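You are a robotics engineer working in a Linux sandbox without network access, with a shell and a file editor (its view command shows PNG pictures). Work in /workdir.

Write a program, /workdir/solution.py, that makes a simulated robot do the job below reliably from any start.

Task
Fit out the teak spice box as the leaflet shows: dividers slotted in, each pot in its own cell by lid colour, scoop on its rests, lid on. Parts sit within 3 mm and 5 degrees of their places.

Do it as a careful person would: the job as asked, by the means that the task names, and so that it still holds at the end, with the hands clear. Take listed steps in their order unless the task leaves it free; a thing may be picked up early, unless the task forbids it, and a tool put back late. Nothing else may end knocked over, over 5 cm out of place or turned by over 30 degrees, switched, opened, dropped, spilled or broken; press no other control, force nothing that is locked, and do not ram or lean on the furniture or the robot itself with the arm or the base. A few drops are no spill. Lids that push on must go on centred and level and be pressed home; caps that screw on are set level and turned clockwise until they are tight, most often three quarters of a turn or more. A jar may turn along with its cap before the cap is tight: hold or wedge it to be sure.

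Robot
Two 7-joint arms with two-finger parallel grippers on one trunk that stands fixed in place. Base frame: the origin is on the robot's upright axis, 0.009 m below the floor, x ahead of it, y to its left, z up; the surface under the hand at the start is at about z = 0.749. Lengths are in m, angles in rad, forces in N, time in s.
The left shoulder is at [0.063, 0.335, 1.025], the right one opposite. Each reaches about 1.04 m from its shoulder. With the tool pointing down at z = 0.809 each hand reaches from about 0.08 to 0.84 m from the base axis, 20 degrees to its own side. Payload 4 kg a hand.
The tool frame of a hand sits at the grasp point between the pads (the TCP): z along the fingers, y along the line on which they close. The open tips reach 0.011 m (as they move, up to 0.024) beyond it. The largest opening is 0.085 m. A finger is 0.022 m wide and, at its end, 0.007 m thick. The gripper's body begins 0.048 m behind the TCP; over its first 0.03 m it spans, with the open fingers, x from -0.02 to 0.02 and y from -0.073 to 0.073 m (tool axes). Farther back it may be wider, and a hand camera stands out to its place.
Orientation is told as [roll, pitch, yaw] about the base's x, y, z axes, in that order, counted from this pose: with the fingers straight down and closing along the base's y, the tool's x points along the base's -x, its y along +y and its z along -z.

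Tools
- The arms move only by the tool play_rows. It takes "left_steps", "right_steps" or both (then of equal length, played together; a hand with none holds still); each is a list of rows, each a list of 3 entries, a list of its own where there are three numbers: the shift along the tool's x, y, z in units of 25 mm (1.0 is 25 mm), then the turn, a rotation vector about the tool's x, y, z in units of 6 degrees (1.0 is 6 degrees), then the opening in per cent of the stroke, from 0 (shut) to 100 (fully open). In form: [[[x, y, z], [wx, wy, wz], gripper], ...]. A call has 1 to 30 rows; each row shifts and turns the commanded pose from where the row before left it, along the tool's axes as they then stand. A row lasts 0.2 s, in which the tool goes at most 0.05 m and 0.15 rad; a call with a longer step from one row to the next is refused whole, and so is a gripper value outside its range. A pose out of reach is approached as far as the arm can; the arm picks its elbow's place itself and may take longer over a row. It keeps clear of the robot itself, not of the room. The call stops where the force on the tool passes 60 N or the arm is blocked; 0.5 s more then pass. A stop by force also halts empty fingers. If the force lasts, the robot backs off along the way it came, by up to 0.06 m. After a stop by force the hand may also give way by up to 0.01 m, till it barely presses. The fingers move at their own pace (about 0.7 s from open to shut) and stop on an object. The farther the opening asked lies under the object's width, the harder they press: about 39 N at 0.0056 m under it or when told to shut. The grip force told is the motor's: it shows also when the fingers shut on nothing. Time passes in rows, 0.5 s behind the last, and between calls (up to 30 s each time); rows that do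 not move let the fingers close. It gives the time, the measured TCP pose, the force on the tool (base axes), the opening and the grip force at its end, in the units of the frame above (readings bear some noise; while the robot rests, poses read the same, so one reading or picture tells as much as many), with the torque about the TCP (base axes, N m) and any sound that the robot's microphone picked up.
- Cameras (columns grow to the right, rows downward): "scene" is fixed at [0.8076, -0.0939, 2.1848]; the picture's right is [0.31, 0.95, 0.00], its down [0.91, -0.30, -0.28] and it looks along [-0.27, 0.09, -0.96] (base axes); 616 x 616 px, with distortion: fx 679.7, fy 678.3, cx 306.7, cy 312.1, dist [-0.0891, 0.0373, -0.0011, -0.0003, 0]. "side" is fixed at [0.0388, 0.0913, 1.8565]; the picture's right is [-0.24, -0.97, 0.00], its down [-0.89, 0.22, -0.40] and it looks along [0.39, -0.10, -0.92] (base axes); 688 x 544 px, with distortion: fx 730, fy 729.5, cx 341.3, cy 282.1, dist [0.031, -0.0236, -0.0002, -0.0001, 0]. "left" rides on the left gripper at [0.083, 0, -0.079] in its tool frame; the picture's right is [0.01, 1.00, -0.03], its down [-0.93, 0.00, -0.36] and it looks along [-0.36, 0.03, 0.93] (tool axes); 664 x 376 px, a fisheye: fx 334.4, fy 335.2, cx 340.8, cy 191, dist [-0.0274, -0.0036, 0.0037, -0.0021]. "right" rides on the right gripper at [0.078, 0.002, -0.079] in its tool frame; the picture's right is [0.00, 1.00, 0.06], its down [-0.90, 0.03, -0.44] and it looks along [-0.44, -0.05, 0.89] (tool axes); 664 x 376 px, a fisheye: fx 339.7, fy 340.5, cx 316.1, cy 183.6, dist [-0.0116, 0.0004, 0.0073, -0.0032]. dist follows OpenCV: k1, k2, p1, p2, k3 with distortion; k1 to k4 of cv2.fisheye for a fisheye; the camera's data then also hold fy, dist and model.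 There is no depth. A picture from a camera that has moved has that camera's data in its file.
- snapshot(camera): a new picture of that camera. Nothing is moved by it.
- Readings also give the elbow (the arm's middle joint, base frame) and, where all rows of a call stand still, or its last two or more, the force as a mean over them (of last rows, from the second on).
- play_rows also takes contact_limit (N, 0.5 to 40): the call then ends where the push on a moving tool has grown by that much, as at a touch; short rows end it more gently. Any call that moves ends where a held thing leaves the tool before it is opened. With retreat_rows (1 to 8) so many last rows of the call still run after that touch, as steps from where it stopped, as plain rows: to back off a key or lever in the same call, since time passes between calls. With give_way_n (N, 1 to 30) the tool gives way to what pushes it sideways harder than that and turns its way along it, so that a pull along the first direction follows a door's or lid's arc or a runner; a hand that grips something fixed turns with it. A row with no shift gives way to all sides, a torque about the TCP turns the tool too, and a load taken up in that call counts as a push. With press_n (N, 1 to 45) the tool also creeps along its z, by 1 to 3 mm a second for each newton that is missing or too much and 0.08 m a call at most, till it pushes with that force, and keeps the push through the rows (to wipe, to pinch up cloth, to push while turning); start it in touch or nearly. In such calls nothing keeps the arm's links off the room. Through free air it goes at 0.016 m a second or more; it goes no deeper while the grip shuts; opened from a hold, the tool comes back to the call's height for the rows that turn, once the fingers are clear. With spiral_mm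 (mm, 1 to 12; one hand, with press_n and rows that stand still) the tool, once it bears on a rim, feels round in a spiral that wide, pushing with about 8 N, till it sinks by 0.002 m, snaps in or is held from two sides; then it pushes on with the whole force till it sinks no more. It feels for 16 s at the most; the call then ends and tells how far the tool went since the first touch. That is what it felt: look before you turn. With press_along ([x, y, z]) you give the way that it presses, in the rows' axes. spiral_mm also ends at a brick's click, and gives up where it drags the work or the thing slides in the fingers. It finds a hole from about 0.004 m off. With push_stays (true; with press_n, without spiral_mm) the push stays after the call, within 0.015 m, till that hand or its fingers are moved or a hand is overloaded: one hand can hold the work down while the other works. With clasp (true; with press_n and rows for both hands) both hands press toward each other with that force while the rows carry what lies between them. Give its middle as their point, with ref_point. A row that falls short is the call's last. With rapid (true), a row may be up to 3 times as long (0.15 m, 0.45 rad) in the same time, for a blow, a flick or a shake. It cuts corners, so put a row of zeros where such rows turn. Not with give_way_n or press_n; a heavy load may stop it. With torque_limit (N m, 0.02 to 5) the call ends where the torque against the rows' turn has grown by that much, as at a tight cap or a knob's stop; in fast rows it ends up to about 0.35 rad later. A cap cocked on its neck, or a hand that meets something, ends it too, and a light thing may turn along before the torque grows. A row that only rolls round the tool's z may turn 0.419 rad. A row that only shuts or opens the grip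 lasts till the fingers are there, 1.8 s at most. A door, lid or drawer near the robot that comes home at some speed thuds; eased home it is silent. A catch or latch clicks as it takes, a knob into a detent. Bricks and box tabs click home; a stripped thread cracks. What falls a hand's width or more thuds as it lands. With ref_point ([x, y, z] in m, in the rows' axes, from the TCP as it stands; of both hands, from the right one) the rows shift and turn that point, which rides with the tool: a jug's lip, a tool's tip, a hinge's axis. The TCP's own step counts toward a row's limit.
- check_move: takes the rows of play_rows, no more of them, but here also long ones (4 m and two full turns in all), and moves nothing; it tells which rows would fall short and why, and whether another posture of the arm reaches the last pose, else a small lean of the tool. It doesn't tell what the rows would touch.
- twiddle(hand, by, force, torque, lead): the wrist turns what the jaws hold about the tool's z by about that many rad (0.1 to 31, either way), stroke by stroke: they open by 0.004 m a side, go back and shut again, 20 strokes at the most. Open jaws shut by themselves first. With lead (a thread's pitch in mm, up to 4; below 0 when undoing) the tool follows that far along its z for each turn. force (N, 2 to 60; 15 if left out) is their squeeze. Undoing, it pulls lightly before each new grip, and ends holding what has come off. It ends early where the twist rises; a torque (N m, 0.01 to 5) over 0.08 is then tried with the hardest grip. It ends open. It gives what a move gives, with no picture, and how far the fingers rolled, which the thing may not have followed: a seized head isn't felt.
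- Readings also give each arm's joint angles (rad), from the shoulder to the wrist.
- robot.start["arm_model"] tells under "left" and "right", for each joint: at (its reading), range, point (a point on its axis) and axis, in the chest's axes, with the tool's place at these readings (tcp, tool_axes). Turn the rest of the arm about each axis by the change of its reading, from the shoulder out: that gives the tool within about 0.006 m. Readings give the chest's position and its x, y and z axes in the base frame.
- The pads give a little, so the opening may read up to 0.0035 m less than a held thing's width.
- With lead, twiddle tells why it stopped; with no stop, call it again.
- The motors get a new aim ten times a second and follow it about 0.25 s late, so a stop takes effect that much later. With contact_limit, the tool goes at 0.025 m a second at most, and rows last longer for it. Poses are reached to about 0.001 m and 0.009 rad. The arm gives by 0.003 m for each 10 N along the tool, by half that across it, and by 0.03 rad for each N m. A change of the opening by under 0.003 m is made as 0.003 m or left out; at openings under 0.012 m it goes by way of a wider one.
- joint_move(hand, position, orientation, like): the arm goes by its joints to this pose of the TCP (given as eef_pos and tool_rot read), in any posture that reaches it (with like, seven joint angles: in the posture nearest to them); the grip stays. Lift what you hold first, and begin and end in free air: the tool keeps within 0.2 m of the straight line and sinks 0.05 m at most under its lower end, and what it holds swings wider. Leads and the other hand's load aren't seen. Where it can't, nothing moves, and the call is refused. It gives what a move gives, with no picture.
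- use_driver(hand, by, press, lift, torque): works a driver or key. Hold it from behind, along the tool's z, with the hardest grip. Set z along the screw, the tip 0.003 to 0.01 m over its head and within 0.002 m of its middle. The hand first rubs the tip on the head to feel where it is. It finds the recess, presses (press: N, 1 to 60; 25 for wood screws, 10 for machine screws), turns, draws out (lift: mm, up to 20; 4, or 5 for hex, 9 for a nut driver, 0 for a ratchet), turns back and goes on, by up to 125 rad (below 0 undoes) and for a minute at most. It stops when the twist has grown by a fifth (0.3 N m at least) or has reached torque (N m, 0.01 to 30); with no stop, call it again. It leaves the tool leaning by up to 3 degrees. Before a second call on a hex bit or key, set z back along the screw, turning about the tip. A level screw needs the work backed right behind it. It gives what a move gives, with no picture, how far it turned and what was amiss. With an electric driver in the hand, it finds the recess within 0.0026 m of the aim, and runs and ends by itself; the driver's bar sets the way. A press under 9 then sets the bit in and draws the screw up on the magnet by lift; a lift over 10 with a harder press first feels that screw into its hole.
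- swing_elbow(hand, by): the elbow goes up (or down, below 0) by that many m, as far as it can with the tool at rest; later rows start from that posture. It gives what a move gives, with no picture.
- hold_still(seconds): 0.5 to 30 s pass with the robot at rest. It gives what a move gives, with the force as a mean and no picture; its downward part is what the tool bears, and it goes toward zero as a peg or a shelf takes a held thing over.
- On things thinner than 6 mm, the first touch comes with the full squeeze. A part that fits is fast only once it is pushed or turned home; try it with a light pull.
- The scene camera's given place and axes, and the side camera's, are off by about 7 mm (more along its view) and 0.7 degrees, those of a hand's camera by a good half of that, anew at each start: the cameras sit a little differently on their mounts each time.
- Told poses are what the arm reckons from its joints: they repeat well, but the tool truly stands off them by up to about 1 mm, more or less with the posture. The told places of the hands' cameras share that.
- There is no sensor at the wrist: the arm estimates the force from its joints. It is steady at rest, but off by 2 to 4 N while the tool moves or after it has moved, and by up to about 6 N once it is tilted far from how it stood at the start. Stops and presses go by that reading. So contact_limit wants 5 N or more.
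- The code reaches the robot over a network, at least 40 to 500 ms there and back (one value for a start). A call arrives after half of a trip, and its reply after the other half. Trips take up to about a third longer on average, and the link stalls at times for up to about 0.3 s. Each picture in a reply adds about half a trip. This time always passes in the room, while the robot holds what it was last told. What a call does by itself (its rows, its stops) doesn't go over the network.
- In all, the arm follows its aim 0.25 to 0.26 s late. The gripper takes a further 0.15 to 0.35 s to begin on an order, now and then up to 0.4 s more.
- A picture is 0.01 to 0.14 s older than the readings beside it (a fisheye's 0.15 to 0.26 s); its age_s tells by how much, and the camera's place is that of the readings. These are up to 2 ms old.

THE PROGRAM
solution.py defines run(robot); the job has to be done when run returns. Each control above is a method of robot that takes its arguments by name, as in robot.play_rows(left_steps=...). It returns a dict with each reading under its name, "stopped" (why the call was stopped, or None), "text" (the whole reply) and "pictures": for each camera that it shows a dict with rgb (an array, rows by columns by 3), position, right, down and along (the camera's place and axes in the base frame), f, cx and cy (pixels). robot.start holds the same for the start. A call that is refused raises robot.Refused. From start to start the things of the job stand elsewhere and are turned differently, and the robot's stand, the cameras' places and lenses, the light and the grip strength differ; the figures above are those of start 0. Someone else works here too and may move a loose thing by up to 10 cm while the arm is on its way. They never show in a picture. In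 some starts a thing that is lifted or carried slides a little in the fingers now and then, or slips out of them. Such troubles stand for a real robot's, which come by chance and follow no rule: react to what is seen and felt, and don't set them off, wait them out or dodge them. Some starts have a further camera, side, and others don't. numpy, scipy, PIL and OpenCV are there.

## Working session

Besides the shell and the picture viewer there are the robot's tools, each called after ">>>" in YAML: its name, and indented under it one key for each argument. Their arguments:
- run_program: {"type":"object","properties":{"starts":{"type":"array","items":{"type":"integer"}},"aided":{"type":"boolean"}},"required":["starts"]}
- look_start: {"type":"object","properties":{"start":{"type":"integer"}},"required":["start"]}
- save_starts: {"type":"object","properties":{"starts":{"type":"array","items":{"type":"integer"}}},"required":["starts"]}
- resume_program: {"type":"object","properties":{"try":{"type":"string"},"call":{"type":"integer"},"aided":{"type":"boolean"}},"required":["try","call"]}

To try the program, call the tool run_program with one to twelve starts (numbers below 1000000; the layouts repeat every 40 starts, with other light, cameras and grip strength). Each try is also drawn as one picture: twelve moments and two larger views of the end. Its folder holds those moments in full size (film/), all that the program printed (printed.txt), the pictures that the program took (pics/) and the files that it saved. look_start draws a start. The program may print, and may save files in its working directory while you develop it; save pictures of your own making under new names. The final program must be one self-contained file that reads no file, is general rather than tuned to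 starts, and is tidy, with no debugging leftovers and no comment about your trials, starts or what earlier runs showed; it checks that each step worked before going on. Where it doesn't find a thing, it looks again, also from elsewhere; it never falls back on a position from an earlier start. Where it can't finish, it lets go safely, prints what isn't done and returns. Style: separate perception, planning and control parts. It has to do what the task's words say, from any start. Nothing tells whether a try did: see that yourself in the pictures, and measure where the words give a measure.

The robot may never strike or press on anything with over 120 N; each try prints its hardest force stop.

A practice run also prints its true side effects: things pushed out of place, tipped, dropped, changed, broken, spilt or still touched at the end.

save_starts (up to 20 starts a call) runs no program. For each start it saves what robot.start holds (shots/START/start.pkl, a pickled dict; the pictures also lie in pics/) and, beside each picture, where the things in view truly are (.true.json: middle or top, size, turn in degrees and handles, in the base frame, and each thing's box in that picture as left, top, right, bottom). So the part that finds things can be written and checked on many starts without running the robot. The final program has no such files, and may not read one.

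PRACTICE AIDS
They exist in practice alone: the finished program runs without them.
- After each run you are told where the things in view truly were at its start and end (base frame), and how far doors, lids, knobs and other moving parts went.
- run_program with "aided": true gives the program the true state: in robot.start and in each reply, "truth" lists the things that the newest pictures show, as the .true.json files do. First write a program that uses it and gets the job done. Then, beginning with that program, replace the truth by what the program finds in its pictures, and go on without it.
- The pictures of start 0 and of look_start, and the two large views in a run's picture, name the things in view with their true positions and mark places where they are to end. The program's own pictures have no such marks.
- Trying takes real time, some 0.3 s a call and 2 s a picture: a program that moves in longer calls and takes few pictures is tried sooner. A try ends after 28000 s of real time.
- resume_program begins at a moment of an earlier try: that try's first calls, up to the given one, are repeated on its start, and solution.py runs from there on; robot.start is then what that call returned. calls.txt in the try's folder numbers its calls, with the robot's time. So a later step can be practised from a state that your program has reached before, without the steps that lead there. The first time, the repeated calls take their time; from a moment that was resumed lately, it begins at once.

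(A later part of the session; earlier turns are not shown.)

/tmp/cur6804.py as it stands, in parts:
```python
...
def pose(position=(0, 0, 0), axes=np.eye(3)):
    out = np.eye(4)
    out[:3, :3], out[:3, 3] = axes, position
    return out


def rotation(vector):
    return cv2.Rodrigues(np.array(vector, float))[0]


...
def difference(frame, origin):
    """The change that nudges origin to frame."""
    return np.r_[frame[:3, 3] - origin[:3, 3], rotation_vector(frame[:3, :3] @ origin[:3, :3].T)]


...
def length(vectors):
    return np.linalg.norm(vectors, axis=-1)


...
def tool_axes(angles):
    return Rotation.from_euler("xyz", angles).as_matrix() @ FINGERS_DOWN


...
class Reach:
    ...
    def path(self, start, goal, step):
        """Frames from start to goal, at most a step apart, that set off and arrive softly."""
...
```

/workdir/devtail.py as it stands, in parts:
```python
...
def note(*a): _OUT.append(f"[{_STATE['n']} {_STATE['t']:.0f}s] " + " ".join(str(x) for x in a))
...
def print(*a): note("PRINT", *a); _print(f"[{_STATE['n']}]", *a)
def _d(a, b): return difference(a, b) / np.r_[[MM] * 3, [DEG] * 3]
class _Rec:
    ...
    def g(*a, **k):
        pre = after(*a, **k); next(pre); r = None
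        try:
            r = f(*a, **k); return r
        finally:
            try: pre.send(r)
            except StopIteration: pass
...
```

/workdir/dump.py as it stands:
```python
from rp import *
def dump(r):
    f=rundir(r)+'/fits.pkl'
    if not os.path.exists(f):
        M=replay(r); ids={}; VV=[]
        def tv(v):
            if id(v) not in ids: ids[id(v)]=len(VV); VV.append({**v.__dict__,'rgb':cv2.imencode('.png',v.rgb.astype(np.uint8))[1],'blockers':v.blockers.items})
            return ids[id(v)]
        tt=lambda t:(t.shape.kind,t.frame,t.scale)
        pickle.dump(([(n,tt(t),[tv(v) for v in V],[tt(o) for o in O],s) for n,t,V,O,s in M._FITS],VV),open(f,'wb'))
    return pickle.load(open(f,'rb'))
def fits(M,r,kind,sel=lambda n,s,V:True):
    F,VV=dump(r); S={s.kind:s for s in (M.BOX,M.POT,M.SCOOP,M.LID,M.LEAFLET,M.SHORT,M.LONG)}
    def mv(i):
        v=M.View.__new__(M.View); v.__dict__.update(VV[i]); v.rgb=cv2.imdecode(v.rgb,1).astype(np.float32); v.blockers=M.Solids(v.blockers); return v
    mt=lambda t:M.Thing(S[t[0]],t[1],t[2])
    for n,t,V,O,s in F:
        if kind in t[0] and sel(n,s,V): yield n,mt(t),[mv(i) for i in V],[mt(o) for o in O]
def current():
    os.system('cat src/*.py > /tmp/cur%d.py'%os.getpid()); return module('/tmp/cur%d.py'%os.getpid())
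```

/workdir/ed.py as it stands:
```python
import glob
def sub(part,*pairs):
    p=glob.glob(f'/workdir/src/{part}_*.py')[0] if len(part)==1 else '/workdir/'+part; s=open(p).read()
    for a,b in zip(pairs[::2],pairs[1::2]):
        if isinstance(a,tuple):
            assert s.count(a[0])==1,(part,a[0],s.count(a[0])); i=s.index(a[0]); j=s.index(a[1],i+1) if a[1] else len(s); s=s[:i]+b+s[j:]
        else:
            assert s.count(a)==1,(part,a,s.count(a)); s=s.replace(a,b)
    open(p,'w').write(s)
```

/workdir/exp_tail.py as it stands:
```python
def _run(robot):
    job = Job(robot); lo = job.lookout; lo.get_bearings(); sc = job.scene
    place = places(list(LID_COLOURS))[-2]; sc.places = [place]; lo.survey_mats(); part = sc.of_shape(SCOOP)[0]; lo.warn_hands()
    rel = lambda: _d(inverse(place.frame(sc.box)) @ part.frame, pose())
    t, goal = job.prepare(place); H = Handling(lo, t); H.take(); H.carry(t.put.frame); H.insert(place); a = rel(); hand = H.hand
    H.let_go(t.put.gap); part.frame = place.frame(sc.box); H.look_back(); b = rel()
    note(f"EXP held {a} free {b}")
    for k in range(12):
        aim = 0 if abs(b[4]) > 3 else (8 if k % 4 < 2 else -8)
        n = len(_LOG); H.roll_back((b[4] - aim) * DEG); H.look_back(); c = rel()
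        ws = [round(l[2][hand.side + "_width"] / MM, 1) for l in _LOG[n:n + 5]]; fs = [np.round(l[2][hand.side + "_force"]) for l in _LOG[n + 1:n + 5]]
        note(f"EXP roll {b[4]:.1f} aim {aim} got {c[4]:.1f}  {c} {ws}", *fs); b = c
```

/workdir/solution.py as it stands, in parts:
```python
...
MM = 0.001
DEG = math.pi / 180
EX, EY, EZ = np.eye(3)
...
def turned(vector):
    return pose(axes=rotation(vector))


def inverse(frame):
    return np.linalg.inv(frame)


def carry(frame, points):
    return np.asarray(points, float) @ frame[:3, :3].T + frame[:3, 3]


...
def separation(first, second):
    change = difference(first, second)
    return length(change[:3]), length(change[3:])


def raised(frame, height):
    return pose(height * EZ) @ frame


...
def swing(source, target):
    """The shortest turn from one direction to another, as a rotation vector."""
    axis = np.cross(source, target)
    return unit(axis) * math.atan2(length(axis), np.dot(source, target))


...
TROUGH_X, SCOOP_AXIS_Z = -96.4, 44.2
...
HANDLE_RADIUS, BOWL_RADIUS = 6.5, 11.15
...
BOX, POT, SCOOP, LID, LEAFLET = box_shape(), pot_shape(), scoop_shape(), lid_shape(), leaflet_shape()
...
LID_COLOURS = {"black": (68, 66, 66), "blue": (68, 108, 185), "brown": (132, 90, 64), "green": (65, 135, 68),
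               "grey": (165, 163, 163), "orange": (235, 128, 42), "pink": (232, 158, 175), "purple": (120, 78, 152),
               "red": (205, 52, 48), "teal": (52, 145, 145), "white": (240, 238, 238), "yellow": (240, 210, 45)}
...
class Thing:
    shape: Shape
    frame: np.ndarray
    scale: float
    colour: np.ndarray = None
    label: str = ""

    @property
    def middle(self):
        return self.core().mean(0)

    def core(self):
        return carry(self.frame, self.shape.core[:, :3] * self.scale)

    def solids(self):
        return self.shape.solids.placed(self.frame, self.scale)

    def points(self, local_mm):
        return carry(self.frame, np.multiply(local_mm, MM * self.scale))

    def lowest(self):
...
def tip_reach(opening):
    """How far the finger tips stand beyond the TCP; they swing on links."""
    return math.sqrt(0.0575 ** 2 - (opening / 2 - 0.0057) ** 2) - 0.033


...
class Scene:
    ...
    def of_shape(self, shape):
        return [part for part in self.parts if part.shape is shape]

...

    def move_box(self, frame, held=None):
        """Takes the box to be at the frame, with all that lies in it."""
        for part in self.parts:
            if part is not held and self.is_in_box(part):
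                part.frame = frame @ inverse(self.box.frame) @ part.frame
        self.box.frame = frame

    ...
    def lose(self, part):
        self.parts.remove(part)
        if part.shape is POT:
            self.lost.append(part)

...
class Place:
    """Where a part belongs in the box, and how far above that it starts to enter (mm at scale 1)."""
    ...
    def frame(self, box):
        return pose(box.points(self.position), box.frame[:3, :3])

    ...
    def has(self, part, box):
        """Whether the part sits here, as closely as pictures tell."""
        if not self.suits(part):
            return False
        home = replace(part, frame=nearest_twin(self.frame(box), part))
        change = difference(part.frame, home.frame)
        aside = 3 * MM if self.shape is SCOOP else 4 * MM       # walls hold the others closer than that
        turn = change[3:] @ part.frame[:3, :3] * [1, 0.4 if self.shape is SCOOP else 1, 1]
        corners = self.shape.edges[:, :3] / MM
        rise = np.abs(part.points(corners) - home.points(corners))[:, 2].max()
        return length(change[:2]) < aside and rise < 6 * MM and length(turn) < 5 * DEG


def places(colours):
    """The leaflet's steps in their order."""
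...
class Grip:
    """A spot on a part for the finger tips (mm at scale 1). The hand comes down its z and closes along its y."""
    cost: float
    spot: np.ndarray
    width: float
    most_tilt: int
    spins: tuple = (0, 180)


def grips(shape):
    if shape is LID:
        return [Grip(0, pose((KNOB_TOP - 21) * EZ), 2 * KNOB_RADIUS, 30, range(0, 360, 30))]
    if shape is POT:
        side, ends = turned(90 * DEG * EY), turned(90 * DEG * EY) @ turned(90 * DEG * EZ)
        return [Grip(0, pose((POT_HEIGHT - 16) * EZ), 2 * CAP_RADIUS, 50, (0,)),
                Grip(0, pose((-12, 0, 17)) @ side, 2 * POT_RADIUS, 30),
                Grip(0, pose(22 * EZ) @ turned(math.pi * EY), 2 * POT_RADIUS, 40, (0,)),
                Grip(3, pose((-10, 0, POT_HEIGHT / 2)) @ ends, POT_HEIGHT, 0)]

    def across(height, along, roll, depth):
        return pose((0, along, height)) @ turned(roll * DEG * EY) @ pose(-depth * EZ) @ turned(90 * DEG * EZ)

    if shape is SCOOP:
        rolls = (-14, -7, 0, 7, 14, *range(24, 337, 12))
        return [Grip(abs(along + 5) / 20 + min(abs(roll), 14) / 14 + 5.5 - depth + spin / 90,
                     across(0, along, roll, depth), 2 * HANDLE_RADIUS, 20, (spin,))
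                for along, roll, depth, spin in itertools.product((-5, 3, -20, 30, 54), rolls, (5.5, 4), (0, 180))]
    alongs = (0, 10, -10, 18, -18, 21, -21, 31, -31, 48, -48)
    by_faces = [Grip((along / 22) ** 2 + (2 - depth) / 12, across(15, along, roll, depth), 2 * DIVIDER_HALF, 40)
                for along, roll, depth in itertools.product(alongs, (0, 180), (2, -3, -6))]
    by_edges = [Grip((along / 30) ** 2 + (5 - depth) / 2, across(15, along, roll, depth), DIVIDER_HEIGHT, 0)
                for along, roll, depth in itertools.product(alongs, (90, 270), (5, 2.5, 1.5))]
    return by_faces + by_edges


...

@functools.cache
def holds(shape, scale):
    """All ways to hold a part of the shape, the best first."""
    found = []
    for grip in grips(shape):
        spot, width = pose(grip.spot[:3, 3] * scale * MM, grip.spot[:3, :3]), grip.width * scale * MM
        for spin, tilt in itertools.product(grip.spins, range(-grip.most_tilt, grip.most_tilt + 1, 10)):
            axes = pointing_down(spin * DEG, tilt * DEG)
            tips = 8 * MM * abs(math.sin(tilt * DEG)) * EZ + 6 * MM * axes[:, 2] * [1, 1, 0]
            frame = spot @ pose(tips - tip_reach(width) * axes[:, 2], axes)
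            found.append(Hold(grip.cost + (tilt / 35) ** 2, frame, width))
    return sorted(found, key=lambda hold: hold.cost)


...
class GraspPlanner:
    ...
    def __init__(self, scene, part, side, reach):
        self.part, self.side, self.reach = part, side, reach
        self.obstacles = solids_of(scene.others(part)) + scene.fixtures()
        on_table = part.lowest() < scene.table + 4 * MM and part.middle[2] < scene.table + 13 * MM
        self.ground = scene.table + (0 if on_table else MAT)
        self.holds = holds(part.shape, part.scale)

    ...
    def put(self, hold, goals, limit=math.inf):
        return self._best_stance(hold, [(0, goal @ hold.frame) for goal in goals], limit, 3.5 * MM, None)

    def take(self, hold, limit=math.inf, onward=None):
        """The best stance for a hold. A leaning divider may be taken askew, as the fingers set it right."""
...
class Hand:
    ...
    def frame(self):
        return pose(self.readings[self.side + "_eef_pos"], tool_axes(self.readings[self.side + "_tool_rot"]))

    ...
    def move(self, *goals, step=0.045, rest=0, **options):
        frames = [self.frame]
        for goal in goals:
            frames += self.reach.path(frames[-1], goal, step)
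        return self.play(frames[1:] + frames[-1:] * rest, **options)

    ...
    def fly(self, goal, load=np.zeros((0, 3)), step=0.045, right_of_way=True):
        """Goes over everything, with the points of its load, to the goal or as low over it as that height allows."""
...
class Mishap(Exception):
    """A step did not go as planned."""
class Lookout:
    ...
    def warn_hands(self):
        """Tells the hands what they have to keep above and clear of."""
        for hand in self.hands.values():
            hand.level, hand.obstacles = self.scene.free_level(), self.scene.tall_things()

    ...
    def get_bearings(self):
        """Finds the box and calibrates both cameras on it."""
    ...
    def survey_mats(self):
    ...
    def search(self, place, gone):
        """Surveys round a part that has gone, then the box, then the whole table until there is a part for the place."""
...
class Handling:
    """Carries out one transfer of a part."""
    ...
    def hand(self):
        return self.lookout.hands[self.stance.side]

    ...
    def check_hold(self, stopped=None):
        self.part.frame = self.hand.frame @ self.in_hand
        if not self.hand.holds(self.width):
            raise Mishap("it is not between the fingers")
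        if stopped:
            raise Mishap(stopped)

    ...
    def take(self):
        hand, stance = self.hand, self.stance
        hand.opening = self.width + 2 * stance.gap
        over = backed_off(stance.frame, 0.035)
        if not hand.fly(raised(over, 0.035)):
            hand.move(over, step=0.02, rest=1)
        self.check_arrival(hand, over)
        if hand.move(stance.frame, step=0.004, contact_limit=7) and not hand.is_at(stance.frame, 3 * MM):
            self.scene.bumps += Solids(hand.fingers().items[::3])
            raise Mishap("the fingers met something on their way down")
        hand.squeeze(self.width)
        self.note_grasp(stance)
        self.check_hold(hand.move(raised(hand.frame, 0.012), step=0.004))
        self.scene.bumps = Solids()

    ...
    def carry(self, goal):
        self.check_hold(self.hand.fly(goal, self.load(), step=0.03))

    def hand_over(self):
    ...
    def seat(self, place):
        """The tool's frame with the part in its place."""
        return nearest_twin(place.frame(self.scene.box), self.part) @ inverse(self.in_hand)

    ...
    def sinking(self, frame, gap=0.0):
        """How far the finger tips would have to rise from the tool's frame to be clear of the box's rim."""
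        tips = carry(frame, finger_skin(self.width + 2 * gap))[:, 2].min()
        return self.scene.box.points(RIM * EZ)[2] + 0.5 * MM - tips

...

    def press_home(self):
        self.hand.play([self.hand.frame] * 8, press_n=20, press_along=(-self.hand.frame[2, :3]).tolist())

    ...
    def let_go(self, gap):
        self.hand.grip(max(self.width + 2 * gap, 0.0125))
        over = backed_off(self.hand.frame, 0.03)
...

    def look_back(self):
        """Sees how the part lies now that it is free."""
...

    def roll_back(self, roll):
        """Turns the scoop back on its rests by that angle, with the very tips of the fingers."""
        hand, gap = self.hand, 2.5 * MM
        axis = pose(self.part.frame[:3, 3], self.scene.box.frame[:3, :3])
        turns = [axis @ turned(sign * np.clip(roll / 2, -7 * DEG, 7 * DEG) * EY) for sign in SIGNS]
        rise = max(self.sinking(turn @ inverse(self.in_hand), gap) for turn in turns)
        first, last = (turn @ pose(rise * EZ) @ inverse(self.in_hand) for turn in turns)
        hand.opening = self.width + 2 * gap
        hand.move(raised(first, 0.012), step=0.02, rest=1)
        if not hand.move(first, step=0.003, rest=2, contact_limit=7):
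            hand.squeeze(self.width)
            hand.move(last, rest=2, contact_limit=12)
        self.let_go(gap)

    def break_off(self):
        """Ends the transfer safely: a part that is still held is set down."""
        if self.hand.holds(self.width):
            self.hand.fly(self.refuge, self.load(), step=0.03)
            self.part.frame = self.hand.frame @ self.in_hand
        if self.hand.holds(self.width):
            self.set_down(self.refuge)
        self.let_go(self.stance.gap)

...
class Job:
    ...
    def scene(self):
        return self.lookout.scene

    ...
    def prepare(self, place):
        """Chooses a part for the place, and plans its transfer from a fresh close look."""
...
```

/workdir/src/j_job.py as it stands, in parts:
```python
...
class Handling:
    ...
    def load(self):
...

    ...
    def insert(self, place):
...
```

```bash
cd /workdir && cat > er.py <<'E'
"""python er.py RUN from to : asked step and remaining error per call (mm, base axes)"""
from dump import *
M=current(); np.set_printoptions(precision=2,suppress=True,linewidth=200)
s,L=load(sys.argv[1]); R=dict(s)
fr=lambda R,sd: M.pose(R[sd+'_eef_pos'],M.tool_axes(R[sd+'_tool_rot']))
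for n,(name,kw,r) in enumerate(L,1):
    if name=='play_rows' and int(sys.argv[2])<=n<=int(sys.argv[3]):
        sd='left' if 'left_steps' in kw else 'right'; f=g=fr(R,sd)
        for a,w,o in kw[sd+'_steps']: g=g@M.pose(np.array(a)*.025,M.rotation(np.array(w)*6*M.DEG))
        u=np.r_[[1e-3]*3,[M.DEG]*3]
        print(n,len(kw[sd+'_steps']),'C' if 'contact_limit' in kw else ' ','ask',M.difference(g,f)/u,'err',M.difference(fr(r,sd),g)/u,'at',np.array(r[sd+'_eef_pos'])*1e3,round(r[sd+'_width']*1e3,1),r[sd+'_force'],(r['stopped'] or '')[:60])
    if isinstance(r,dict): R.update(r)
E
python er.py 020/12 63 92; python er.py 020/5 62 90
```

```text
64 5   ask [ -0.69   0.53 -30.89   0.2    0.46  -0.04] err [ 0.09 -0.13  0.29  0.16 -0.02  0.04] at [500.7 -77.9 813. ] 11.6 [-0.8, -0.6, -0.3] 
67 3   ask [-0.04  0.06 -2.   -0.01  0.36  0.01] err [-0.86  0.64  0.3   0.01 -0.36 -0.01] at [499.8 -77.2 811.3] 11.6 [-1.0, -1.0, -0.6] 
68 4 C ask [ 0.86 -0.64 -6.86 -0.01  0.36  0.01] err [ 0.34  0.04 -0.34 -0.17  0.29 -0.01] at [501.  -77.8 804.1] 11.6 [0.9, -1.0, -0.3] 
69 5 C ask [-0.34 -0.04 -7.85  0.17 -0.29  0.01] err [ 0.54 -0.26 -0.05  0.34 -0.03 -0.01] at [501.2 -78.1 796.2] 11.6 [-0.3, -0.5, -0.3] 
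72 2   ask [0. 0. 0. 0. 0. 0.] err [0.  0.  0.2 0.  0.  0. ] at [501.2 -78.1 796.4] 24.4 [-0.3, -0.5, -0.2] 
73 7   ask [ 0.46 -0.13 30.   -0.    0.    0.  ] err [-0.06 -0.07  0.3   0.    0.   -0.  ] at [501.6 -78.3 826.7] 24.8 [-0.2, 0.5, -0.1] 
74 4   ask [ 0.06  0.07 39.7  -0.   -0.    0.  ] err [-0.06  0.73 -0.1   0.    0.   -0.  ] at [501.6 -77.5 866.3] 24.4 [-0.4, -0.1, -0.8] 
77 8   ask [ -3.07   0.45 -56.86  -2.1   -5.69  -0.04] err [-0.13 -0.45 -0.24 -0.24  0.21  0.15] at [498.4 -77.5 809.2] 17.6 [-0.9, 1.0, 0.6] 
78 10 C ask [  0.13   0.45 -11.76   0.24  -0.21  -0.15] err [ 0.57  0.15 -0.24  0.04 -0.1   0.09] at [499.1 -76.9 797.2] 17.6 [-1.7, 1.0, 0.3] 
79 2   ask [-0. -0.  0.  0.  0.  0.] err [-0.1  -0.4   5.1  -0.17  0.05 -0.06] at [499.  -77.3 802.3] 4.0 [-1.7, 0.4, 0.7] stopped in row 2 (left hand): the held thing left the tool; 
80 6 C ask [ 3.79 -0.92 -4.91  2.73  9.51 -0.03] err [ 1.01 -1.68  5.01 -0.13 -0.   -0.24] at [503.8 -79.9 802.4] 2.4 [-2.3, 0.2, 8.8] 
81 2   ask [0. 0. 0. 0. 0. 0.] err [ 0.   -0.1   0.3   0.27  0.1  -0.  ] at [503.8 -80.  802.7] 16.8 [-0.5, -0.6, 0.6] 
82 7   ask [ 2.43 -0.67 29.89  0.    0.   -0.  ] err [-1.13  0.67 -5.09 -0.14 -0.08  0.  ] at [505.1 -80.  827.5] 16.8 [-0.6, -0.8, 0.1] 
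83 5   ask [ 1.13 -0.67 45.09  0.14  0.08 -0.  ] err [ 0.17  0.27 -0.59 -0.11  0.03  0.  ] at [506.4 -80.4 872. ] 16.8 [-0.5, -0.7, -0.1] 
86 9   ask [ -8.68   2.97 -62.43  -2.8  -10.14   0.22] err [-0.42 -0.07  0.43 -0.22  0.04  0.09] at [497.3 -77.5 810. ] 16.8 [-0.2, 0.8, -0.8] 
87 11 C ask [  0.42   0.07 -12.43   0.22  -0.04  -0.09] err [ 0.18 -0.17 -0.27  0.23 -0.26  0.15] at [497.9 -77.6 797.3] 16.8 [0.2, 0.1, -0.1] 
88 2   ask [0. 0. 0. 0. 0. 0.] err [ 0.1 -0.1  0.1  0.   0.   0. ] at [498.  -77.7 797.4] 10.8 [0.3, 0.0, -0.1] 
89 6 C ask [ 4.66 -1.09  0.11  2.67 10.84 -0.11] err [-3.86 -1.01  4.89 -2.38 -8.43 -0.09] at [498.8 -79.8 802.4] 2.0 [-1.8, -0.4, 4.5] stopped in row 3 (left hand): the force on the tool passed i
90 2   ask [-0.  0. -0.  0.  0.  0.] err [-0.2   0.3  -0.2   0.09  0.1  -0.  ] at [498.6 -79.5 802.2] 16.8 [-0.8, 0.9, 0.2] 
91 7   ask [-1.71  0.47 29.95  0.    0.    0.  ] err [ 1.01  1.43 -2.65 -0.    0.   -0.  ] at [497.9 -77.6 829.5] 16.8 [-0.4, 1.0, 0.0] 
92 4   ask [-1.01 -1.43 42.65  0.    0.    0.  ] err [ 0.01  0.13  0.25 -0.    0.   -0.  ] at [496.9 -78.9 872.4] 16.8 [-0.4, 0.4, -0.8] 
64 3   ask [-0.4  -0.05 -2.   -0.02 -0.51 -0.11] err [ 0.6  -0.05  0.1   0.02  0.51  0.11] at [555.2  12.5 833.9] 12.5 [-2.2, -2.2, -2.5] 
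65 4 C ask [-0.6   0.05 -7.6  -0.02 -0.51 -0.11] err [-0.2  -0.55 -0.2   0.19  0.02 -0.37] at [554.4  12.  826.1] 12.5 [-0.2, -2.8, -2.2] 
66 5 C ask [ 0.2   0.55 -9.59 -0.19 -0.02  0.37] err [-0.1   0.35 -0.31 -0.31 -0.15  0.17] at [554.5  12.9 816.2] 12.5 [-0.1, -4.3, -2.3] 
69 2   ask [ 0.  0. -0.  0.  0.  0.] err [-0. -0.  0.  0.  0.  0.] at [554.5  12.9 816.2] 24.8 [-0.4, -4.0, -2.7] 
70 7   ask [-0.26 -0.03 30.    0.    0.    0.  ] err [ 0.16  0.43  0.2  -0.   -0.   -0.  ] at [554.4  13.3 846.4] 24.8 [-0.6, -2.5, -1.3] 
71 4   ask [-0.16 -0.43 39.8   0.    0.    0.  ] err [-0.44 -0.17  0.2  -0.   -0.   -0.  ] at [553.8  12.7 886.4] 24.8 [-1.1, -1.5, -2.0] 
74 8   ask [ -1.4   -0.46 -57.01   0.75  -4.1   -0.09] err [ 0.1  -0.54 -0.19  0.21 -0.04  0.01] at [552.5  11.7 829.2] 18.1 [-1.3, -2.1, -1.2] 
75 10 C ask [ -0.1    0.54 -11.81  -0.21   0.04  -0.01] err [-0.1  -0.04 -0.19  0.19  0.07 -0.01] at [552.3  12.2 817.2] 18.1 [0.0, -1.5, -0.3] 
76 2   ask [ 0. -0.  0.  0.  0.  0.] err [ 0.2  -0.3   0.7  -0.37 -0.32 -0.01] at [552.5  11.9 817.9] 11.6 [0.8, -1.2, 0.9] 
77 6 C ask [ 4.07  0.81 -0.55 -0.86  9.34  0.01] err [ 0.03  0.29  0.65  0.31  0.18 -0.12] at [556.6  13.  818. ] 11.6 [-0.1, -1.3, 1.4] 
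78 2   ask [ 0. -0.  0.  0.  0.  0.] err [-0.4  0.  -1.2  0.   0.   0. ] at [556.2  13.  816.8] 17.2 [0.1, -1.3, -0.7] 
79 7   ask [ 2.4   0.27 29.9   0.    0.   -0.  ] err [ 0.6   0.03  0.3  -0.1  -0.13  0.02] at [559.2  13.3 847. ] 17.2 [-0.3, -0.7, -1.6] 
80 4   ask [-0.6  -0.03 39.7   0.1   0.13 -0.02] err [-0.4   0.33 -0.4   0.01 -0.11  0.02] at [558.2  13.6 886.3] 17.2 [-0.9, -3.3, -2.5] 
83 8   ask [ -2.93   0.29 -57.44  -0.09  -2.12   0.09] err [-0.37 -0.29 -0.06  0.09  0.24 -0.16] at [554.9  13.6 828.8] 17.2 [-2.5, 0.1, 0.1] 
84 10 C ask [  0.37   0.29 -11.94  -0.09  -0.24   0.16] err [ 0.63  0.41  0.64 -0.35  0.07 -0.02] at [555.9  14.3 817.5] 17.2 [-0.1, -1.1, -2.6] 
85 2   ask [0. 0. 0. 0. 0. 0.] err [ 0.    0.    0.1  -0.07  0.1  -0.02] at [555.9  14.3 817.6] 11.6 [-0.7, -1.4, -3.1] 
86 5 C ask [-2.89 -0.66 -0.72  0.99 -5.17  0.05] err [ 0.49 -0.04  0.82  0.43 -0.28  0.02] at [553.5  13.6 817.7] 11.6 [0.9, 0.0, 1.0] 
87 2   ask [0. 0. 0. 0. 0. 0.] err [-0.8 -0.3 -1.4  0.   0.   0. ] at [552.7  13.3 816.3] 17.6 [0.6, -0.6, -0.1] 
88 7   ask [-1.53 -0.17 29.96 -0.    0.    0.  ] err [ 0.53  0.27  0.14  0.    0.   -0.  ] at [551.7  13.4 846.4] 17.6 [-0.4, -2.3, -2.0] 
89 4   ask [-0.53 -0.27 39.86 -0.    0.    0.  ] err [-0.77  0.27  0.14  0.    0.   -0.  ] at [550.4  13.4 886.4] 17.6 [-1.4, -1.6, -2.1] 
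```

```bash
cd /workdir && cat > er2.py <<'E'
from dump import *
M=current(); np.set_printoptions(precision=2,suppress=True,linewidth=200)
fr=lambda R,sd: M.pose(R[sd+'_eef_pos'],M.tool_axes(R[sd+'_tool_rot']))
u=np.r_[[1e-3]*3,[M.DEG]*3]; P=[];A=[]
for run in sys.argv[1:]:
  s,L=load(run); R=dict(s); prev={}
  for n,(name,kw,r) in enumerate(L,1):
    if name=='joint_move': prev.pop(kw['hand'],None)
    if name=='play_rows':
        sd='left' if 'left_steps' in kw else 'right'; f=g=fr(R,sd)
        for a,w,o in kw[sd+'_steps']: g=g@M.pose(np.array(a)*.025,M.rotation(np.array(w)*6*M.DEG))
        ask,e=M.difference(g,f)/u,M.difference(fr(r,sd),g)/u
        if r['stopped'] or abs(e[:3]).max()>2.5: prev.pop(sd,None)
        elif abs(ask).max()>0.01:
            if sd in prev: P.append(np.r_[prev[sd],e])
            prev[sd]=e; A.append(np.r_[M.length(ask[:3]),M.length(ask[3:]),e,np.array(r[sd+'_eef_pos'])*1e3, g[:3,3]*1e3])
    if isinstance(r,dict): R.update(r)
P=np.array(P);A=np.array(A); print(len(P),'std',P[:,6:].std(0),'mean',P[:,6:].mean(0),'corr',[round(np.corrcoef(P[:,i],P[:,i+6])[0,1],2) for i in range(6)])
print(np.histogram(M.length(A[:,2:5]),np.arange(0,2,.1))[0]); print(np.histogram(A[:,2],np.arange(-1.5,1.6,.2))[0])
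print(A[A[:,0]<1.9][:25,:8])
E
python er2.py 017/7 017/14 017/21; python - <<'E'
import sys; sys.path.insert(0,'/workdir')
from dump import *
s,L=load('020/12'); print(L[66][2]['text']); print(L[63][2]['left_joint angles'],L[67][2]['left_joint angles'])
E
```

```text
922 std [0.54 0.46 0.7  0.17 0.17 0.16] mean [ 0.01 -0.01  0.07 -0.   -0.    0.  ] corr [np.float64(-0.21), np.float64(-0.26), np.float64(-0.24), np.float64(-0.31), np.float64(-0.29), np.float64(-0.33)]
[  4  16  49  84  93 120 105  94  92  58  30  41  20  23  14  17  12  15  13]
[  3   7  21  27  61 117 147 163 165 100  71  35  11   7   2]
[[ 0.72  0.66  0.35  0.58 -0.16  0.31 -0.25 -0.09]
 [ 0.99  0.3   0.05 -0.07  0.16 -0.28 -0.1  -0.  ]
 [ 0.76  0.33 -0.02  0.59  0.42 -0.3  -0.14  0.  ]
 [ 0.38  0.09  0.14 -0.23 -0.02  0.09  0.02 -0.  ]
 [ 0.46  2.18 -0.04  0.13 -0.    0.11 -0.02 -0.08]
 [ 0.76  0.54  0.46  0.41 -0.08 -0.09  0.04 -0.06]
 [ 0.58  0.62  0.44 -0.29  0.34 -0.04 -0.03  0.  ]
 [ 0.67  1.1   0.19  0.77  0.83  0.12 -0.12 -0.06]
 [ 0.21  0.46  0.17  0.19  0.21 -0.36  0.28  0.  ]
 [ 0.96  0.23 -0.17 -0.11  0.27  0.13  0.05  0.  ]
 [ 1.15  0.22  0.26  0.4   0.08  0.17  0.14  0.11]
 [ 0.8   0.    0.   -0.1  -0.9   0.   -0.    0.  ]
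 [ 0.95  0.32 -0.39  0.42 -0.16 -0.21  0.09 -0.46]
 [ 0.53  0.52  0.35  0.4   0.    0.02  0.16  0.  ]
 [ 0.74  0.14  0.8   0.27 -0.17  0.12  0.08 -0.  ]
 [ 0.29  0.22 -0.26  0.2  -0.09 -0.27 -0.07 -0.52]
 [ 0.31  0.3  -0.28  0.1  -0.08  0.   -0.32 -0.06]
 [ 1.52  0.2  -0.32 -0.54  0.02  0.13 -0.16  0.06]
 [ 1.25  0.87 -0.17  0.92 -0.17  0.12 -0.3   0.12]
 [ 1.04  0.6   0.17  0.3  -0.27  0.05 -0.38 -0.63]
 [ 0.8   0.    0.    0.   -0.8  -0.02  0.17  0.08]
 [ 0.8   0.   -0.1  -0.4  -0.8   0.01  0.22 -0.04]
 [ 0.8   0.   -0.1  -0.1  -0.7   0.   -0.   -0.52]
 [ 1.46  0.1   0.13  0.68 -0.14 -0.07  0.07 -0.  ]
 [ 0.6   0.51  0.51  0.09  0.1   0.01  0.01  0.02]]
time_s: 184.6
left_eef_pos: [0.4998, -0.0772, 0.8113]
left_tool_rot: [0.009, -0.002, 1.304]
left_force: [-1.0, -1.0, -0.6]
left_moment: [0.34, -0.18, 0.1]
left_width: 0.0116
left_grasp_force: 26.2
left_joint angles: [1.018, 0.96, 0.578, 1.216, -0.522, 1.119, 1.428]
left_elbow: [0.2481, 0.0381, 1.263]
right_eef_pos: [0.5521, -0.3602, 1.0241]
right_tool_rot: [0.002, -0.522, 1.832]
right_force: [0.3, -0.7, 1.1]
right_moment: [-0.01, 0.12, -0.11]
right_width: 0.0852
right_grasp_force: 0.0
right_joint angles: [-0.447, 0.667, -0.239, 1.129, -0.305, 1.621, -1.045]
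right_elbow: [0.291, -0.447, 1.3561]
left joints allow a turn about the tool's z of: [2.443, -4.712]
chest position: [0.0001, -0.0, 1.0248]
chest axes: [[1.0, 0.0, 0.0], [0.0, 1.0, 0.0], [0.0, 0.0, 1.0]]
[1.018, 0.96, 0.579, 1.211, -0.522, 1.126, 1.428] [1.005, 0.974, 0.567, 1.204, -0.529, 1.122, 1.433]
```

```bash
cd /workdir && python - <<'E'
from ed import sub
sub('g',
'''    most_tilt: int
    spins: tuple = (0, 180)


def grips(shape):
''','''    most_tilt: int
    spins: tuple = (0, 180)


def grips(shape, by_tips):
''',
'''        rolls = (-14, -7, 0, 7, 14, *range(24, 337, 12))
        return [Grip(abs(along + 5) / 20 + min(abs(roll), 14) / 14 + 5.5 - depth + spin / 90,
                     across(0, along, roll, depth), 2 * HANDLE_RADIUS, 20, (spin,))
                for along, roll, depth, spin in itertools.product((-5, 3, -20, 30, 54), rolls, (5.5, 4), (0, 180))]
''','''        rolls, depths = ((0,), (-2,)) if by_tips else ((-14, -7, 0, 7, 14, *range(24, 337, 12)), (5.5, 4))
        return [Grip(abs(along + 5) / 20 + min(abs(roll), 14) / 14 + depths[0] - depth + spin / 90,
                     across(0, along, roll, depth), 2 * HANDLE_RADIUS, 20, (spin,))
                for along, roll, depth, spin in itertools.product((-5, 3, -20, 30, 54), rolls, depths, (0, 180))]
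''',
'''    frame: np.ndarray
    width: float


@functools.cache
def holds(shape, scale):
    """All ways to hold a part of the shape, the best first."""
    found = []
    for grip in grips(shape):
''','''    frame: np.ndarray
    width: float
    by_tips: bool       # the fingers go on down from there until they stand on the box's rim


@functools.cache
def holds(shape, scale, by_tips=False):
    """All ways to hold a part of the shape, the best first."""
    found = []
    for grip in grips(shape, by_tips):
''',
'(tilt / 35) ** 2, frame, width))','(tilt / 35) ** 2, frame, width, by_tips))',
'''@functools.cache
def finger_skin''','''def holds_for(scene, part):
    """On its rests only half of the scoop's handle stands above the rim. The fingers have to come upright then."""
    if not scene.is_on_rests(part):
        return holds(part.shape, part.scale)
    upright = turned(swing(EZ, part.frame[2, :3]))
    return [replace(hold, frame=upright @ hold.frame) for hold in holds(SCOOP, part.scale, True)]


@functools.cache
def finger_skin''',
'self.holds = holds(part.shape, part.scale)','self.holds = holds_for(scene, part)',
'''        aside = 3 * MM if self.shape is SCOOP else 4 * MM       # walls hold the others closer than that
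        turn = change[3:] @ part.frame[:3, :3] * [1, 0.4 if self.shape is SCOOP else 1, 1]
''','''        aside, turn = (2.5, 4) if self.shape is SCOOP else (4, 5)       # walls hold the others closer than that
''',
'length(change[:2]) < aside and rise < 6 * MM and length(turn) < 5 * DEG','length(change[:2]) < aside * MM and rise < 6 * MM and length(change[3:]) < turn * DEG')
sub('e','''    def move_box(self''','''    def is_on_rests(self, part):
        """Whether this is the scoop and lies on its rests, though perhaps rolled or shifted along them."""
        line_up = carry(inverse(self.box.frame), part.core()) / (self.box.scale * MM)
        return part.shape is SCOOP and length(line_up[:, ::2] - [TROUGH_X, SCOOP_AXIS_Z]).max() < 5

    def move_box(self''')
sub('j',('    def roll_back','    def break_off'),'',
'''            raise Mishap("the fingers met something on their way down")
''','''            raise Mishap("the fingers met something on their way down")
        if stance.hold.by_tips:
            hand.move(raised(stance.frame, -7 * MM), step=0.002, contact_limit=7)
''',
'''        self.check_hold(self.hand.fly(goal, self.load(), step=0.03))
''','''        shift, turn = separation(self.hand.frame, goal)
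        if shift > 0.02 or turn > 20 * DEG:
            self.check_hold(self.hand.fly(goal, self.load(), step=0.03))
''',
'''    def press_home(self):''','''    def centre(self, place):
        """The scoop rolls as it settles unless it is let go right over the middle of its rests."""
        for _ in range(8):
            if abs((inverse(place.frame(self.scene.box)) @ self.part.frame)[0, 3]) > 0.15 * MM:
                self.check_hold(self.hand.move(raised(self.seat(place), self.sinking(self.seat(place)))))

    def press_home(self):''')
open('exp_tail.py','w').write('''def _run(robot):
    job = Job(robot); lo = job.lookout; lo.get_bearings(); sc = job.scene
    place = places(list(LID_COLOURS))[-2]; sc.places = [place]; lo.survey_mats(); lo.warn_hands()
    Place.has = lambda *a: False
    for k in range(9):
        part = sc.of_shape(SCOOP)[0]; rel = lambda: _d(inverse(place.frame(sc.box)) @ part.frame, pose())
        try:
            t, goal = job.prepare(place); c = rel(); H = Handling(lo, t); H.take(); w = H.hand.width; H.carry(t.put.frame); H.insert(place); n = len(_LOG); H.centre(place); a = rel(); n = len(_LOG) - n
            H.let_go(t.put.gap); part.frame = place.frame(sc.box); H.look_back(); b = rel()
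            note(f"EXP before {c[4]:.1f} w {w / MM:.1f} depth {(tip_reach(H.width) - H.in_hand[2, 3]) / MM:.1f} draws {n} held {a} free {b}")
        except Mishap as m:
            note("EXP", m); sc.lose(part); lo.search(place, part)
''')
E
cat src/*.py devtail.py exp_tail.py > solution.py; python -m py_compile solution.py; python - <<'E'
import json,glob
for k in range(40):
    d=json.load(open(glob.glob(f'/workdir/shots/{k}/pics/*scene*.true.json')[0]))
    b=[t for t in d['things'] if t['name']=='teak spice box']
    print(k, b and round(b[0]['size'][0]/.28,3), end=' | ')
E
```

```text
0 0.914 | 1 0.996 | 2 1.007 | 3 0.904 | 4 0.954 | 5 0.968 | 6 0.868 | 7 0.904 | 8 0.871 | 9 0.911 | 10 0.907 | 11 0.904 | 12 0.929 | 13 0.904 | 14 0.921 | 15 0.918 | 16 0.918 | 17 0.914 | 18 1.014 | 19 0.914 | 20 0.889 | 21 0.982 | 22 0.882 | 23 0.871 | 24 0.9 | 25 1.014 | 26 0.871 | 27 0.982 | 28 0.979 | 29 0.889 | 30 0.918 | 31 0.879 | 32 0.929 | 33 0.871 | 34 0.979 | 35 0.95 | 36 0.929 | 37 1.011 | 38 0.9 | 39 0.993 | 
```

```bash
cd /workdir && python - <<'E'
from ed import sub
sub('g','turned(swing(EZ, part.frame[2, :3]))','turned(math.atan2(part.frame[2, 0], part.frame[2, 2]) * EY)')
E
cat src/*.py devtail.py exp_tail.py > solution.py; python -m py_compile solution.py
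```

```text
(no output)
```

>>> run_program:
  starts: [6,12,25,33]
  aided: true

```text
start 6: the program ran to its end; ended at 580 s after 289 calls; force stops 0; side effects: none; picture: runs/021_start6/film.png
truly, at the start (base frame, m): teak spice box middle [0.578, 0.024, 0.76], turned -94.0 degrees; short divider middle [0.396, -0.277, 0.761], turned 92.0 degrees; short divider middle [0.437, -0.263, 0.761], turned -86.0 degrees; short divider middle [0.46, -0.275, 0.761], turned 92.0 degrees; long divider middle [0.382, 0.307, 0.761], turned 94.0 degrees; long divider middle [0.414, 0.309, 0.761], turned 94.0 degrees; turmeric pot middle [0.533, 0.22, 0.776], turned 144.0 degrees; pepper pot middle [0.675, 0.472, 0.773], turned 29.0 degrees; chilli pot middle [0.662, 0.233, 0.776], turned 116.0 degrees; salt pot middle [0.591, 0.334, 0.776], turned -16.0 degrees; cardamom pot middle [0.642, 0.363, 0.776], turned 61.0 degrees; urad dal pot middle [0.579, 0.277, 0.776], turned 44.0 degrees; cloves pot middle [0.514, 0.298, 0.776], turned -120.0 degrees; toor dal pot middle [0.515, 0.36, 0.776], turned -91.0 degrees; cumin pot middle [0.595, 0.204, 0.776], turned 136.0 degrees; hing pot middle [0.513, 0.448, 0.776], turned -31.0 degrees
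truly, at the end (base frame, m): teak spice box middle [0.578, 0.024, 0.76], turned -94.0 degrees; short divider middle [0.396, -0.277, 0.761], turned 92.0 degrees; short divider middle [0.437, -0.263, 0.761], turned -86.0 degrees; short divider middle [0.46, -0.275, 0.761], turned 92.0 degrees; long divider middle [0.382, 0.307, 0.761], turned 94.0 degrees; long divider middle [0.414, 0.309, 0.761], turned 94.0 degrees; turmeric pot middle [0.533, 0.22, 0.776], turned 144.0 degrees; pepper pot middle [0.675, 0.473, 0.773], turned 29.0 degrees; chilli pot middle [0.662, 0.233, 0.776], turned 116.0 degrees; salt pot middle [0.591, 0.334, 0.776], turned -16.0 degrees; cardamom pot middle [0.643, 0.363, 0.776], turned 61.0 degrees; urad dal pot middle [0.579, 0.277, 0.776], turned 44.0 degrees; cloves pot middle [0.514, 0.298, 0.776], turned -120.0 degrees; toor dal pot middle [0.515, 0.36, 0.776], turned -91.0 degrees; cumin pot middle [0.595, 0.204, 0.776], turned 136.0 degrees; hing pot middle [0.513, 0.448, 0.776], turned -31.0 degrees
[289] real 639 cpu 90 elbow (0.3719, 51)

start 12: the program ran to its end; ended at 528 s after 316 calls; force stops 0; side effects: none; picture: runs/021_start12/film.png
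truly, at the start (base frame, m): teak spice box middle [0.588, -0.096, 0.752], turned -105.0 degrees; short divider middle [0.34, -0.413, 0.753], turned 89.0 degrees; short divider middle [0.375, -0.414, 0.753], turned 89.0 degrees; short divider middle [0.409, -0.414, 0.753], turned 89.0 degrees; long divider middle [0.422, 0.274, 0.753], turned 75.0 degrees; long divider middle [0.463, 0.246, 0.753], turned 73.0 degrees; turmeric pot middle [0.736, 0.305, 0.768], turned -173.0 degrees; pepper pot middle [0.552, 0.281, 0.768], turned -78.0 degrees; chilli pot middle [0.725, 0.234, 0.768], turned -95.0 degrees; salt pot middle [0.654, 0.321, 0.768], turned 163.0 degrees; cardamom pot middle [0.544, 0.138, 0.768], turned -103.0 degrees; urad dal pot middle [0.654, 0.257, 0.768], turned 97.0 degrees; cloves pot middle [0.667, 0.101, 0.768], turned -56.0 degrees; toor dal pot middle [0.566, 0.204, 0.768], turned 95.0 degrees; cumin pot middle [0.633, 0.163, 0.768], turned 3.0 degrees; hing pot middle [0.696, 0.161, 0.768], turned 163.0 degrees
truly, at the end (base frame, m): teak spice box middle [0.588, -0.096, 0.752], turned -105.0 degrees; short divider middle [0.34, -0.413, 0.753], turned 89.0 degrees; short divider middle [0.375, -0.414, 0.753], turned 89.0 degrees; short divider middle [0.409, -0.414, 0.753], turned 89.0 degrees; long divider middle [0.422, 0.274, 0.753], turned 75.0 degrees; long divider middle [0.463, 0.246, 0.753], turned 73.0 degrees; turmeric pot middle [0.736, 0.305, 0.768], turned -173.0 degrees; pepper pot middle [0.552, 0.281, 0.768], turned -78.0 degrees; chilli pot middle [0.725, 0.234, 0.768], turned -95.0 degrees; salt pot middle [0.654, 0.321, 0.768], turned 163.0 degrees; cardamom pot middle [0.544, 0.138, 0.768], turned -103.0 degrees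; urad dal pot middle [0.654, 0.257, 0.768], turned 97.0 degrees; cloves pot middle [0.667, 0.101, 0.768], turned -56.0 degrees; toor dal pot middle [0.566, 0.204, 0.768], turned 95.0 degrees; cumin pot middle [0.633, 0.163, 0.768], turned 3.0 degrees; hing pot middle [0.696, 0.161, 0.768], turned 163.0 degrees
[316] real 585 cpu 35 elbow (0.3201, 38)

start 25: the program ran to its end; ended at 787 s after 306 calls; force stops 0; side effects: spice scoop on the floor; picture: runs/021_start25/film.png
truly, at the start (base frame, m): teak spice box middle [0.697, 0.042, 0.76], turned -86.0 degrees; short divider middle [0.56, -0.33, 0.761], turned 99.0 degrees; short divider middle [0.597, -0.324, 0.761], turned 100.0 degrees; short divider middle [0.635, -0.318, 0.761], turned 100.0 degrees; long divider middle [0.475, 0.339, 0.761], turned -83.0 degrees; long divider middle [0.513, 0.344, 0.761], turned 97.0 degrees; turmeric pot middle [0.615, 0.491, 0.778], turned -104.0 degrees; pepper pot middle [0.715, 0.398, 0.778], turned -103.0 degrees; chilli pot middle [0.804, 0.249, 0.778], turned 161.0 degrees; salt pot middle [0.631, 0.391, 0.778], turned -94.0 degrees; cardamom pot middle [0.689, 0.485, 0.778], turned -92.0 degrees; urad dal pot middle [0.779, 0.489, 0.778], turned 139.0 degrees; cloves pot middle [0.705, 0.323, 0.778], turned -101.0 degrees; toor dal pot middle [0.784, 0.416, 0.778], turned 35.0 degrees; cumin pot middle [0.647, 0.261, 0.778], turned -24.0 degrees; hing pot middle [0.617, 0.324, 0.778], turned 177.0 degrees
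truly, at the end (base frame, m): teak spice box middle [0.697, 0.042, 0.76], turned -86.0 degrees; short divider middle [0.56, -0.33, 0.761], turned 99.0 degrees; short divider middle [0.597, -0.324, 0.761], turned 100.0 degrees; short divider middle [0.635, -0.318, 0.761], turned 100.0 degrees; long divider middle [0.475, 0.339, 0.761], turned -83.0 degrees; long divider middle [0.513, 0.344, 0.761], turned 97.0 degrees; turmeric pot middle [0.615, 0.491, 0.778], turned -104.0 degrees; pepper pot middle [0.715, 0.398, 0.778], turned -103.0 degrees; chilli pot middle [0.804, 0.249, 0.778], turned 161.0 degrees; salt pot middle [0.631, 0.391, 0.778], turned -94.0 degrees; cardamom pot middle [0.689, 0.485, 0.778], turned -92.0 degrees; urad dal pot middle [0.779, 0.489, 0.778], turned 139.0 degrees; cloves pot middle [0.705, 0.323, 0.778], turned -101.0 degrees; toor dal pot middle [0.784, 0.416, 0.778], turned 35.0 degrees; cumin pot middle [0.647, 0.261, 0.778], turned -24.0 degrees; hing pot middle [0.617, 0.324, 0.778], turned 177.0 degrees
[304] Traceback (most recent call last):
  File "solution.py", line 2311, in run
    try: _run(_Rec(robot))
         ~~~~^^^^^^^^^^^^^
  File "solution.py", line 2324, in _run
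    part = sc.of_shape(SCOOP)[0]; rel = lambda: _d(inverse(place.frame(sc.box)) @ part.frame, pose())
           ~~~~~~~~~~~~~~~~~~^^^
IndexError: list index out of range

[306] real 823 cpu 154 elbow (0.4401, 272)

start 33: the program ran to its end; ended at 669 s after 204 calls; force stops 0; side effects: none; picture: runs/021_start33/film.png
truly, at the start (base frame, m): teak spice box middle [0.682, -0.054, 0.765], turned -82.0 degrees; short divider middle [0.505, -0.4, 0.766], turned 94.0 degrees; short divider middle [0.537, -0.398, 0.766], turned 94.0 degrees; short divider middle [0.57, -0.396, 0.766], turned 94.0 degrees; long divider middle [0.495, 0.26, 0.766], turned 94.0 degrees; long divider middle [0.545, 0.261, 0.766], turned 89.0 degrees; turmeric pot middle [0.705, 0.217, 0.78], turned 98.0 degrees; pepper pot middle [0.815, 0.398, 0.773], turned 95.0 degrees; chilli pot middle [0.638, 0.246, 0.78], turned 148.0 degrees; salt pot middle [0.708, 0.292, 0.78], turned -154.0 degrees; cardamom pot middle [0.617, 0.386, 0.78], turned -16.0 degrees; urad dal pot middle [0.675, 0.376, 0.78], turned -24.0 degrees; cloves pot middle [0.725, 0.158, 0.78], turned 70.0 degrees; toor dal pot middle [0.624, 0.166, 0.78], turned -136.0 degrees; cumin pot middle [0.628, 0.304, 0.78], turned 90.0 degrees; hing pot middle [0.759, 0.335, 0.78], turned 69.0 degrees
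truly, at the end (base frame, m): teak spice box middle [0.681, -0.053, 0.765], turned -82.0 degrees; short divider middle [0.505, -0.4, 0.766], turned 94.0 degrees; short divider middle [0.537, -0.398, 0.766], turned 94.0 degrees; short divider middle [0.57, -0.396, 0.766], turned 94.0 degrees; long divider middle [0.495, 0.26, 0.766], turned 94.0 degrees; long divider middle [0.545, 0.261, 0.766], turned 89.0 degrees; turmeric pot middle [0.705, 0.217, 0.78], turned 98.0 degrees; pepper pot middle [0.815, 0.398, 0.773], turned 95.0 degrees; chilli pot middle [0.638, 0.246, 0.78], turned 148.0 degrees; salt pot middle [0.708, 0.292, 0.78], turned -154.0 degrees; cardamom pot middle [0.617, 0.386, 0.78], turned -16.0 degrees; urad dal pot middle [0.675, 0.376, 0.78], turned -24.0 degrees; cloves pot middle [0.725, 0.158, 0.78], turned 70.0 degrees; toor dal pot middle [0.624, 0.166, 0.78], turned -136.0 degrees; cumin pot middle [0.628, 0.304, 0.78], turned 90.0 degrees; hing pot middle [0.759, 0.335, 0.78], turned 69.0 degrees
[204] real 712 cpu 191 elbow (0.3329, 54)
```

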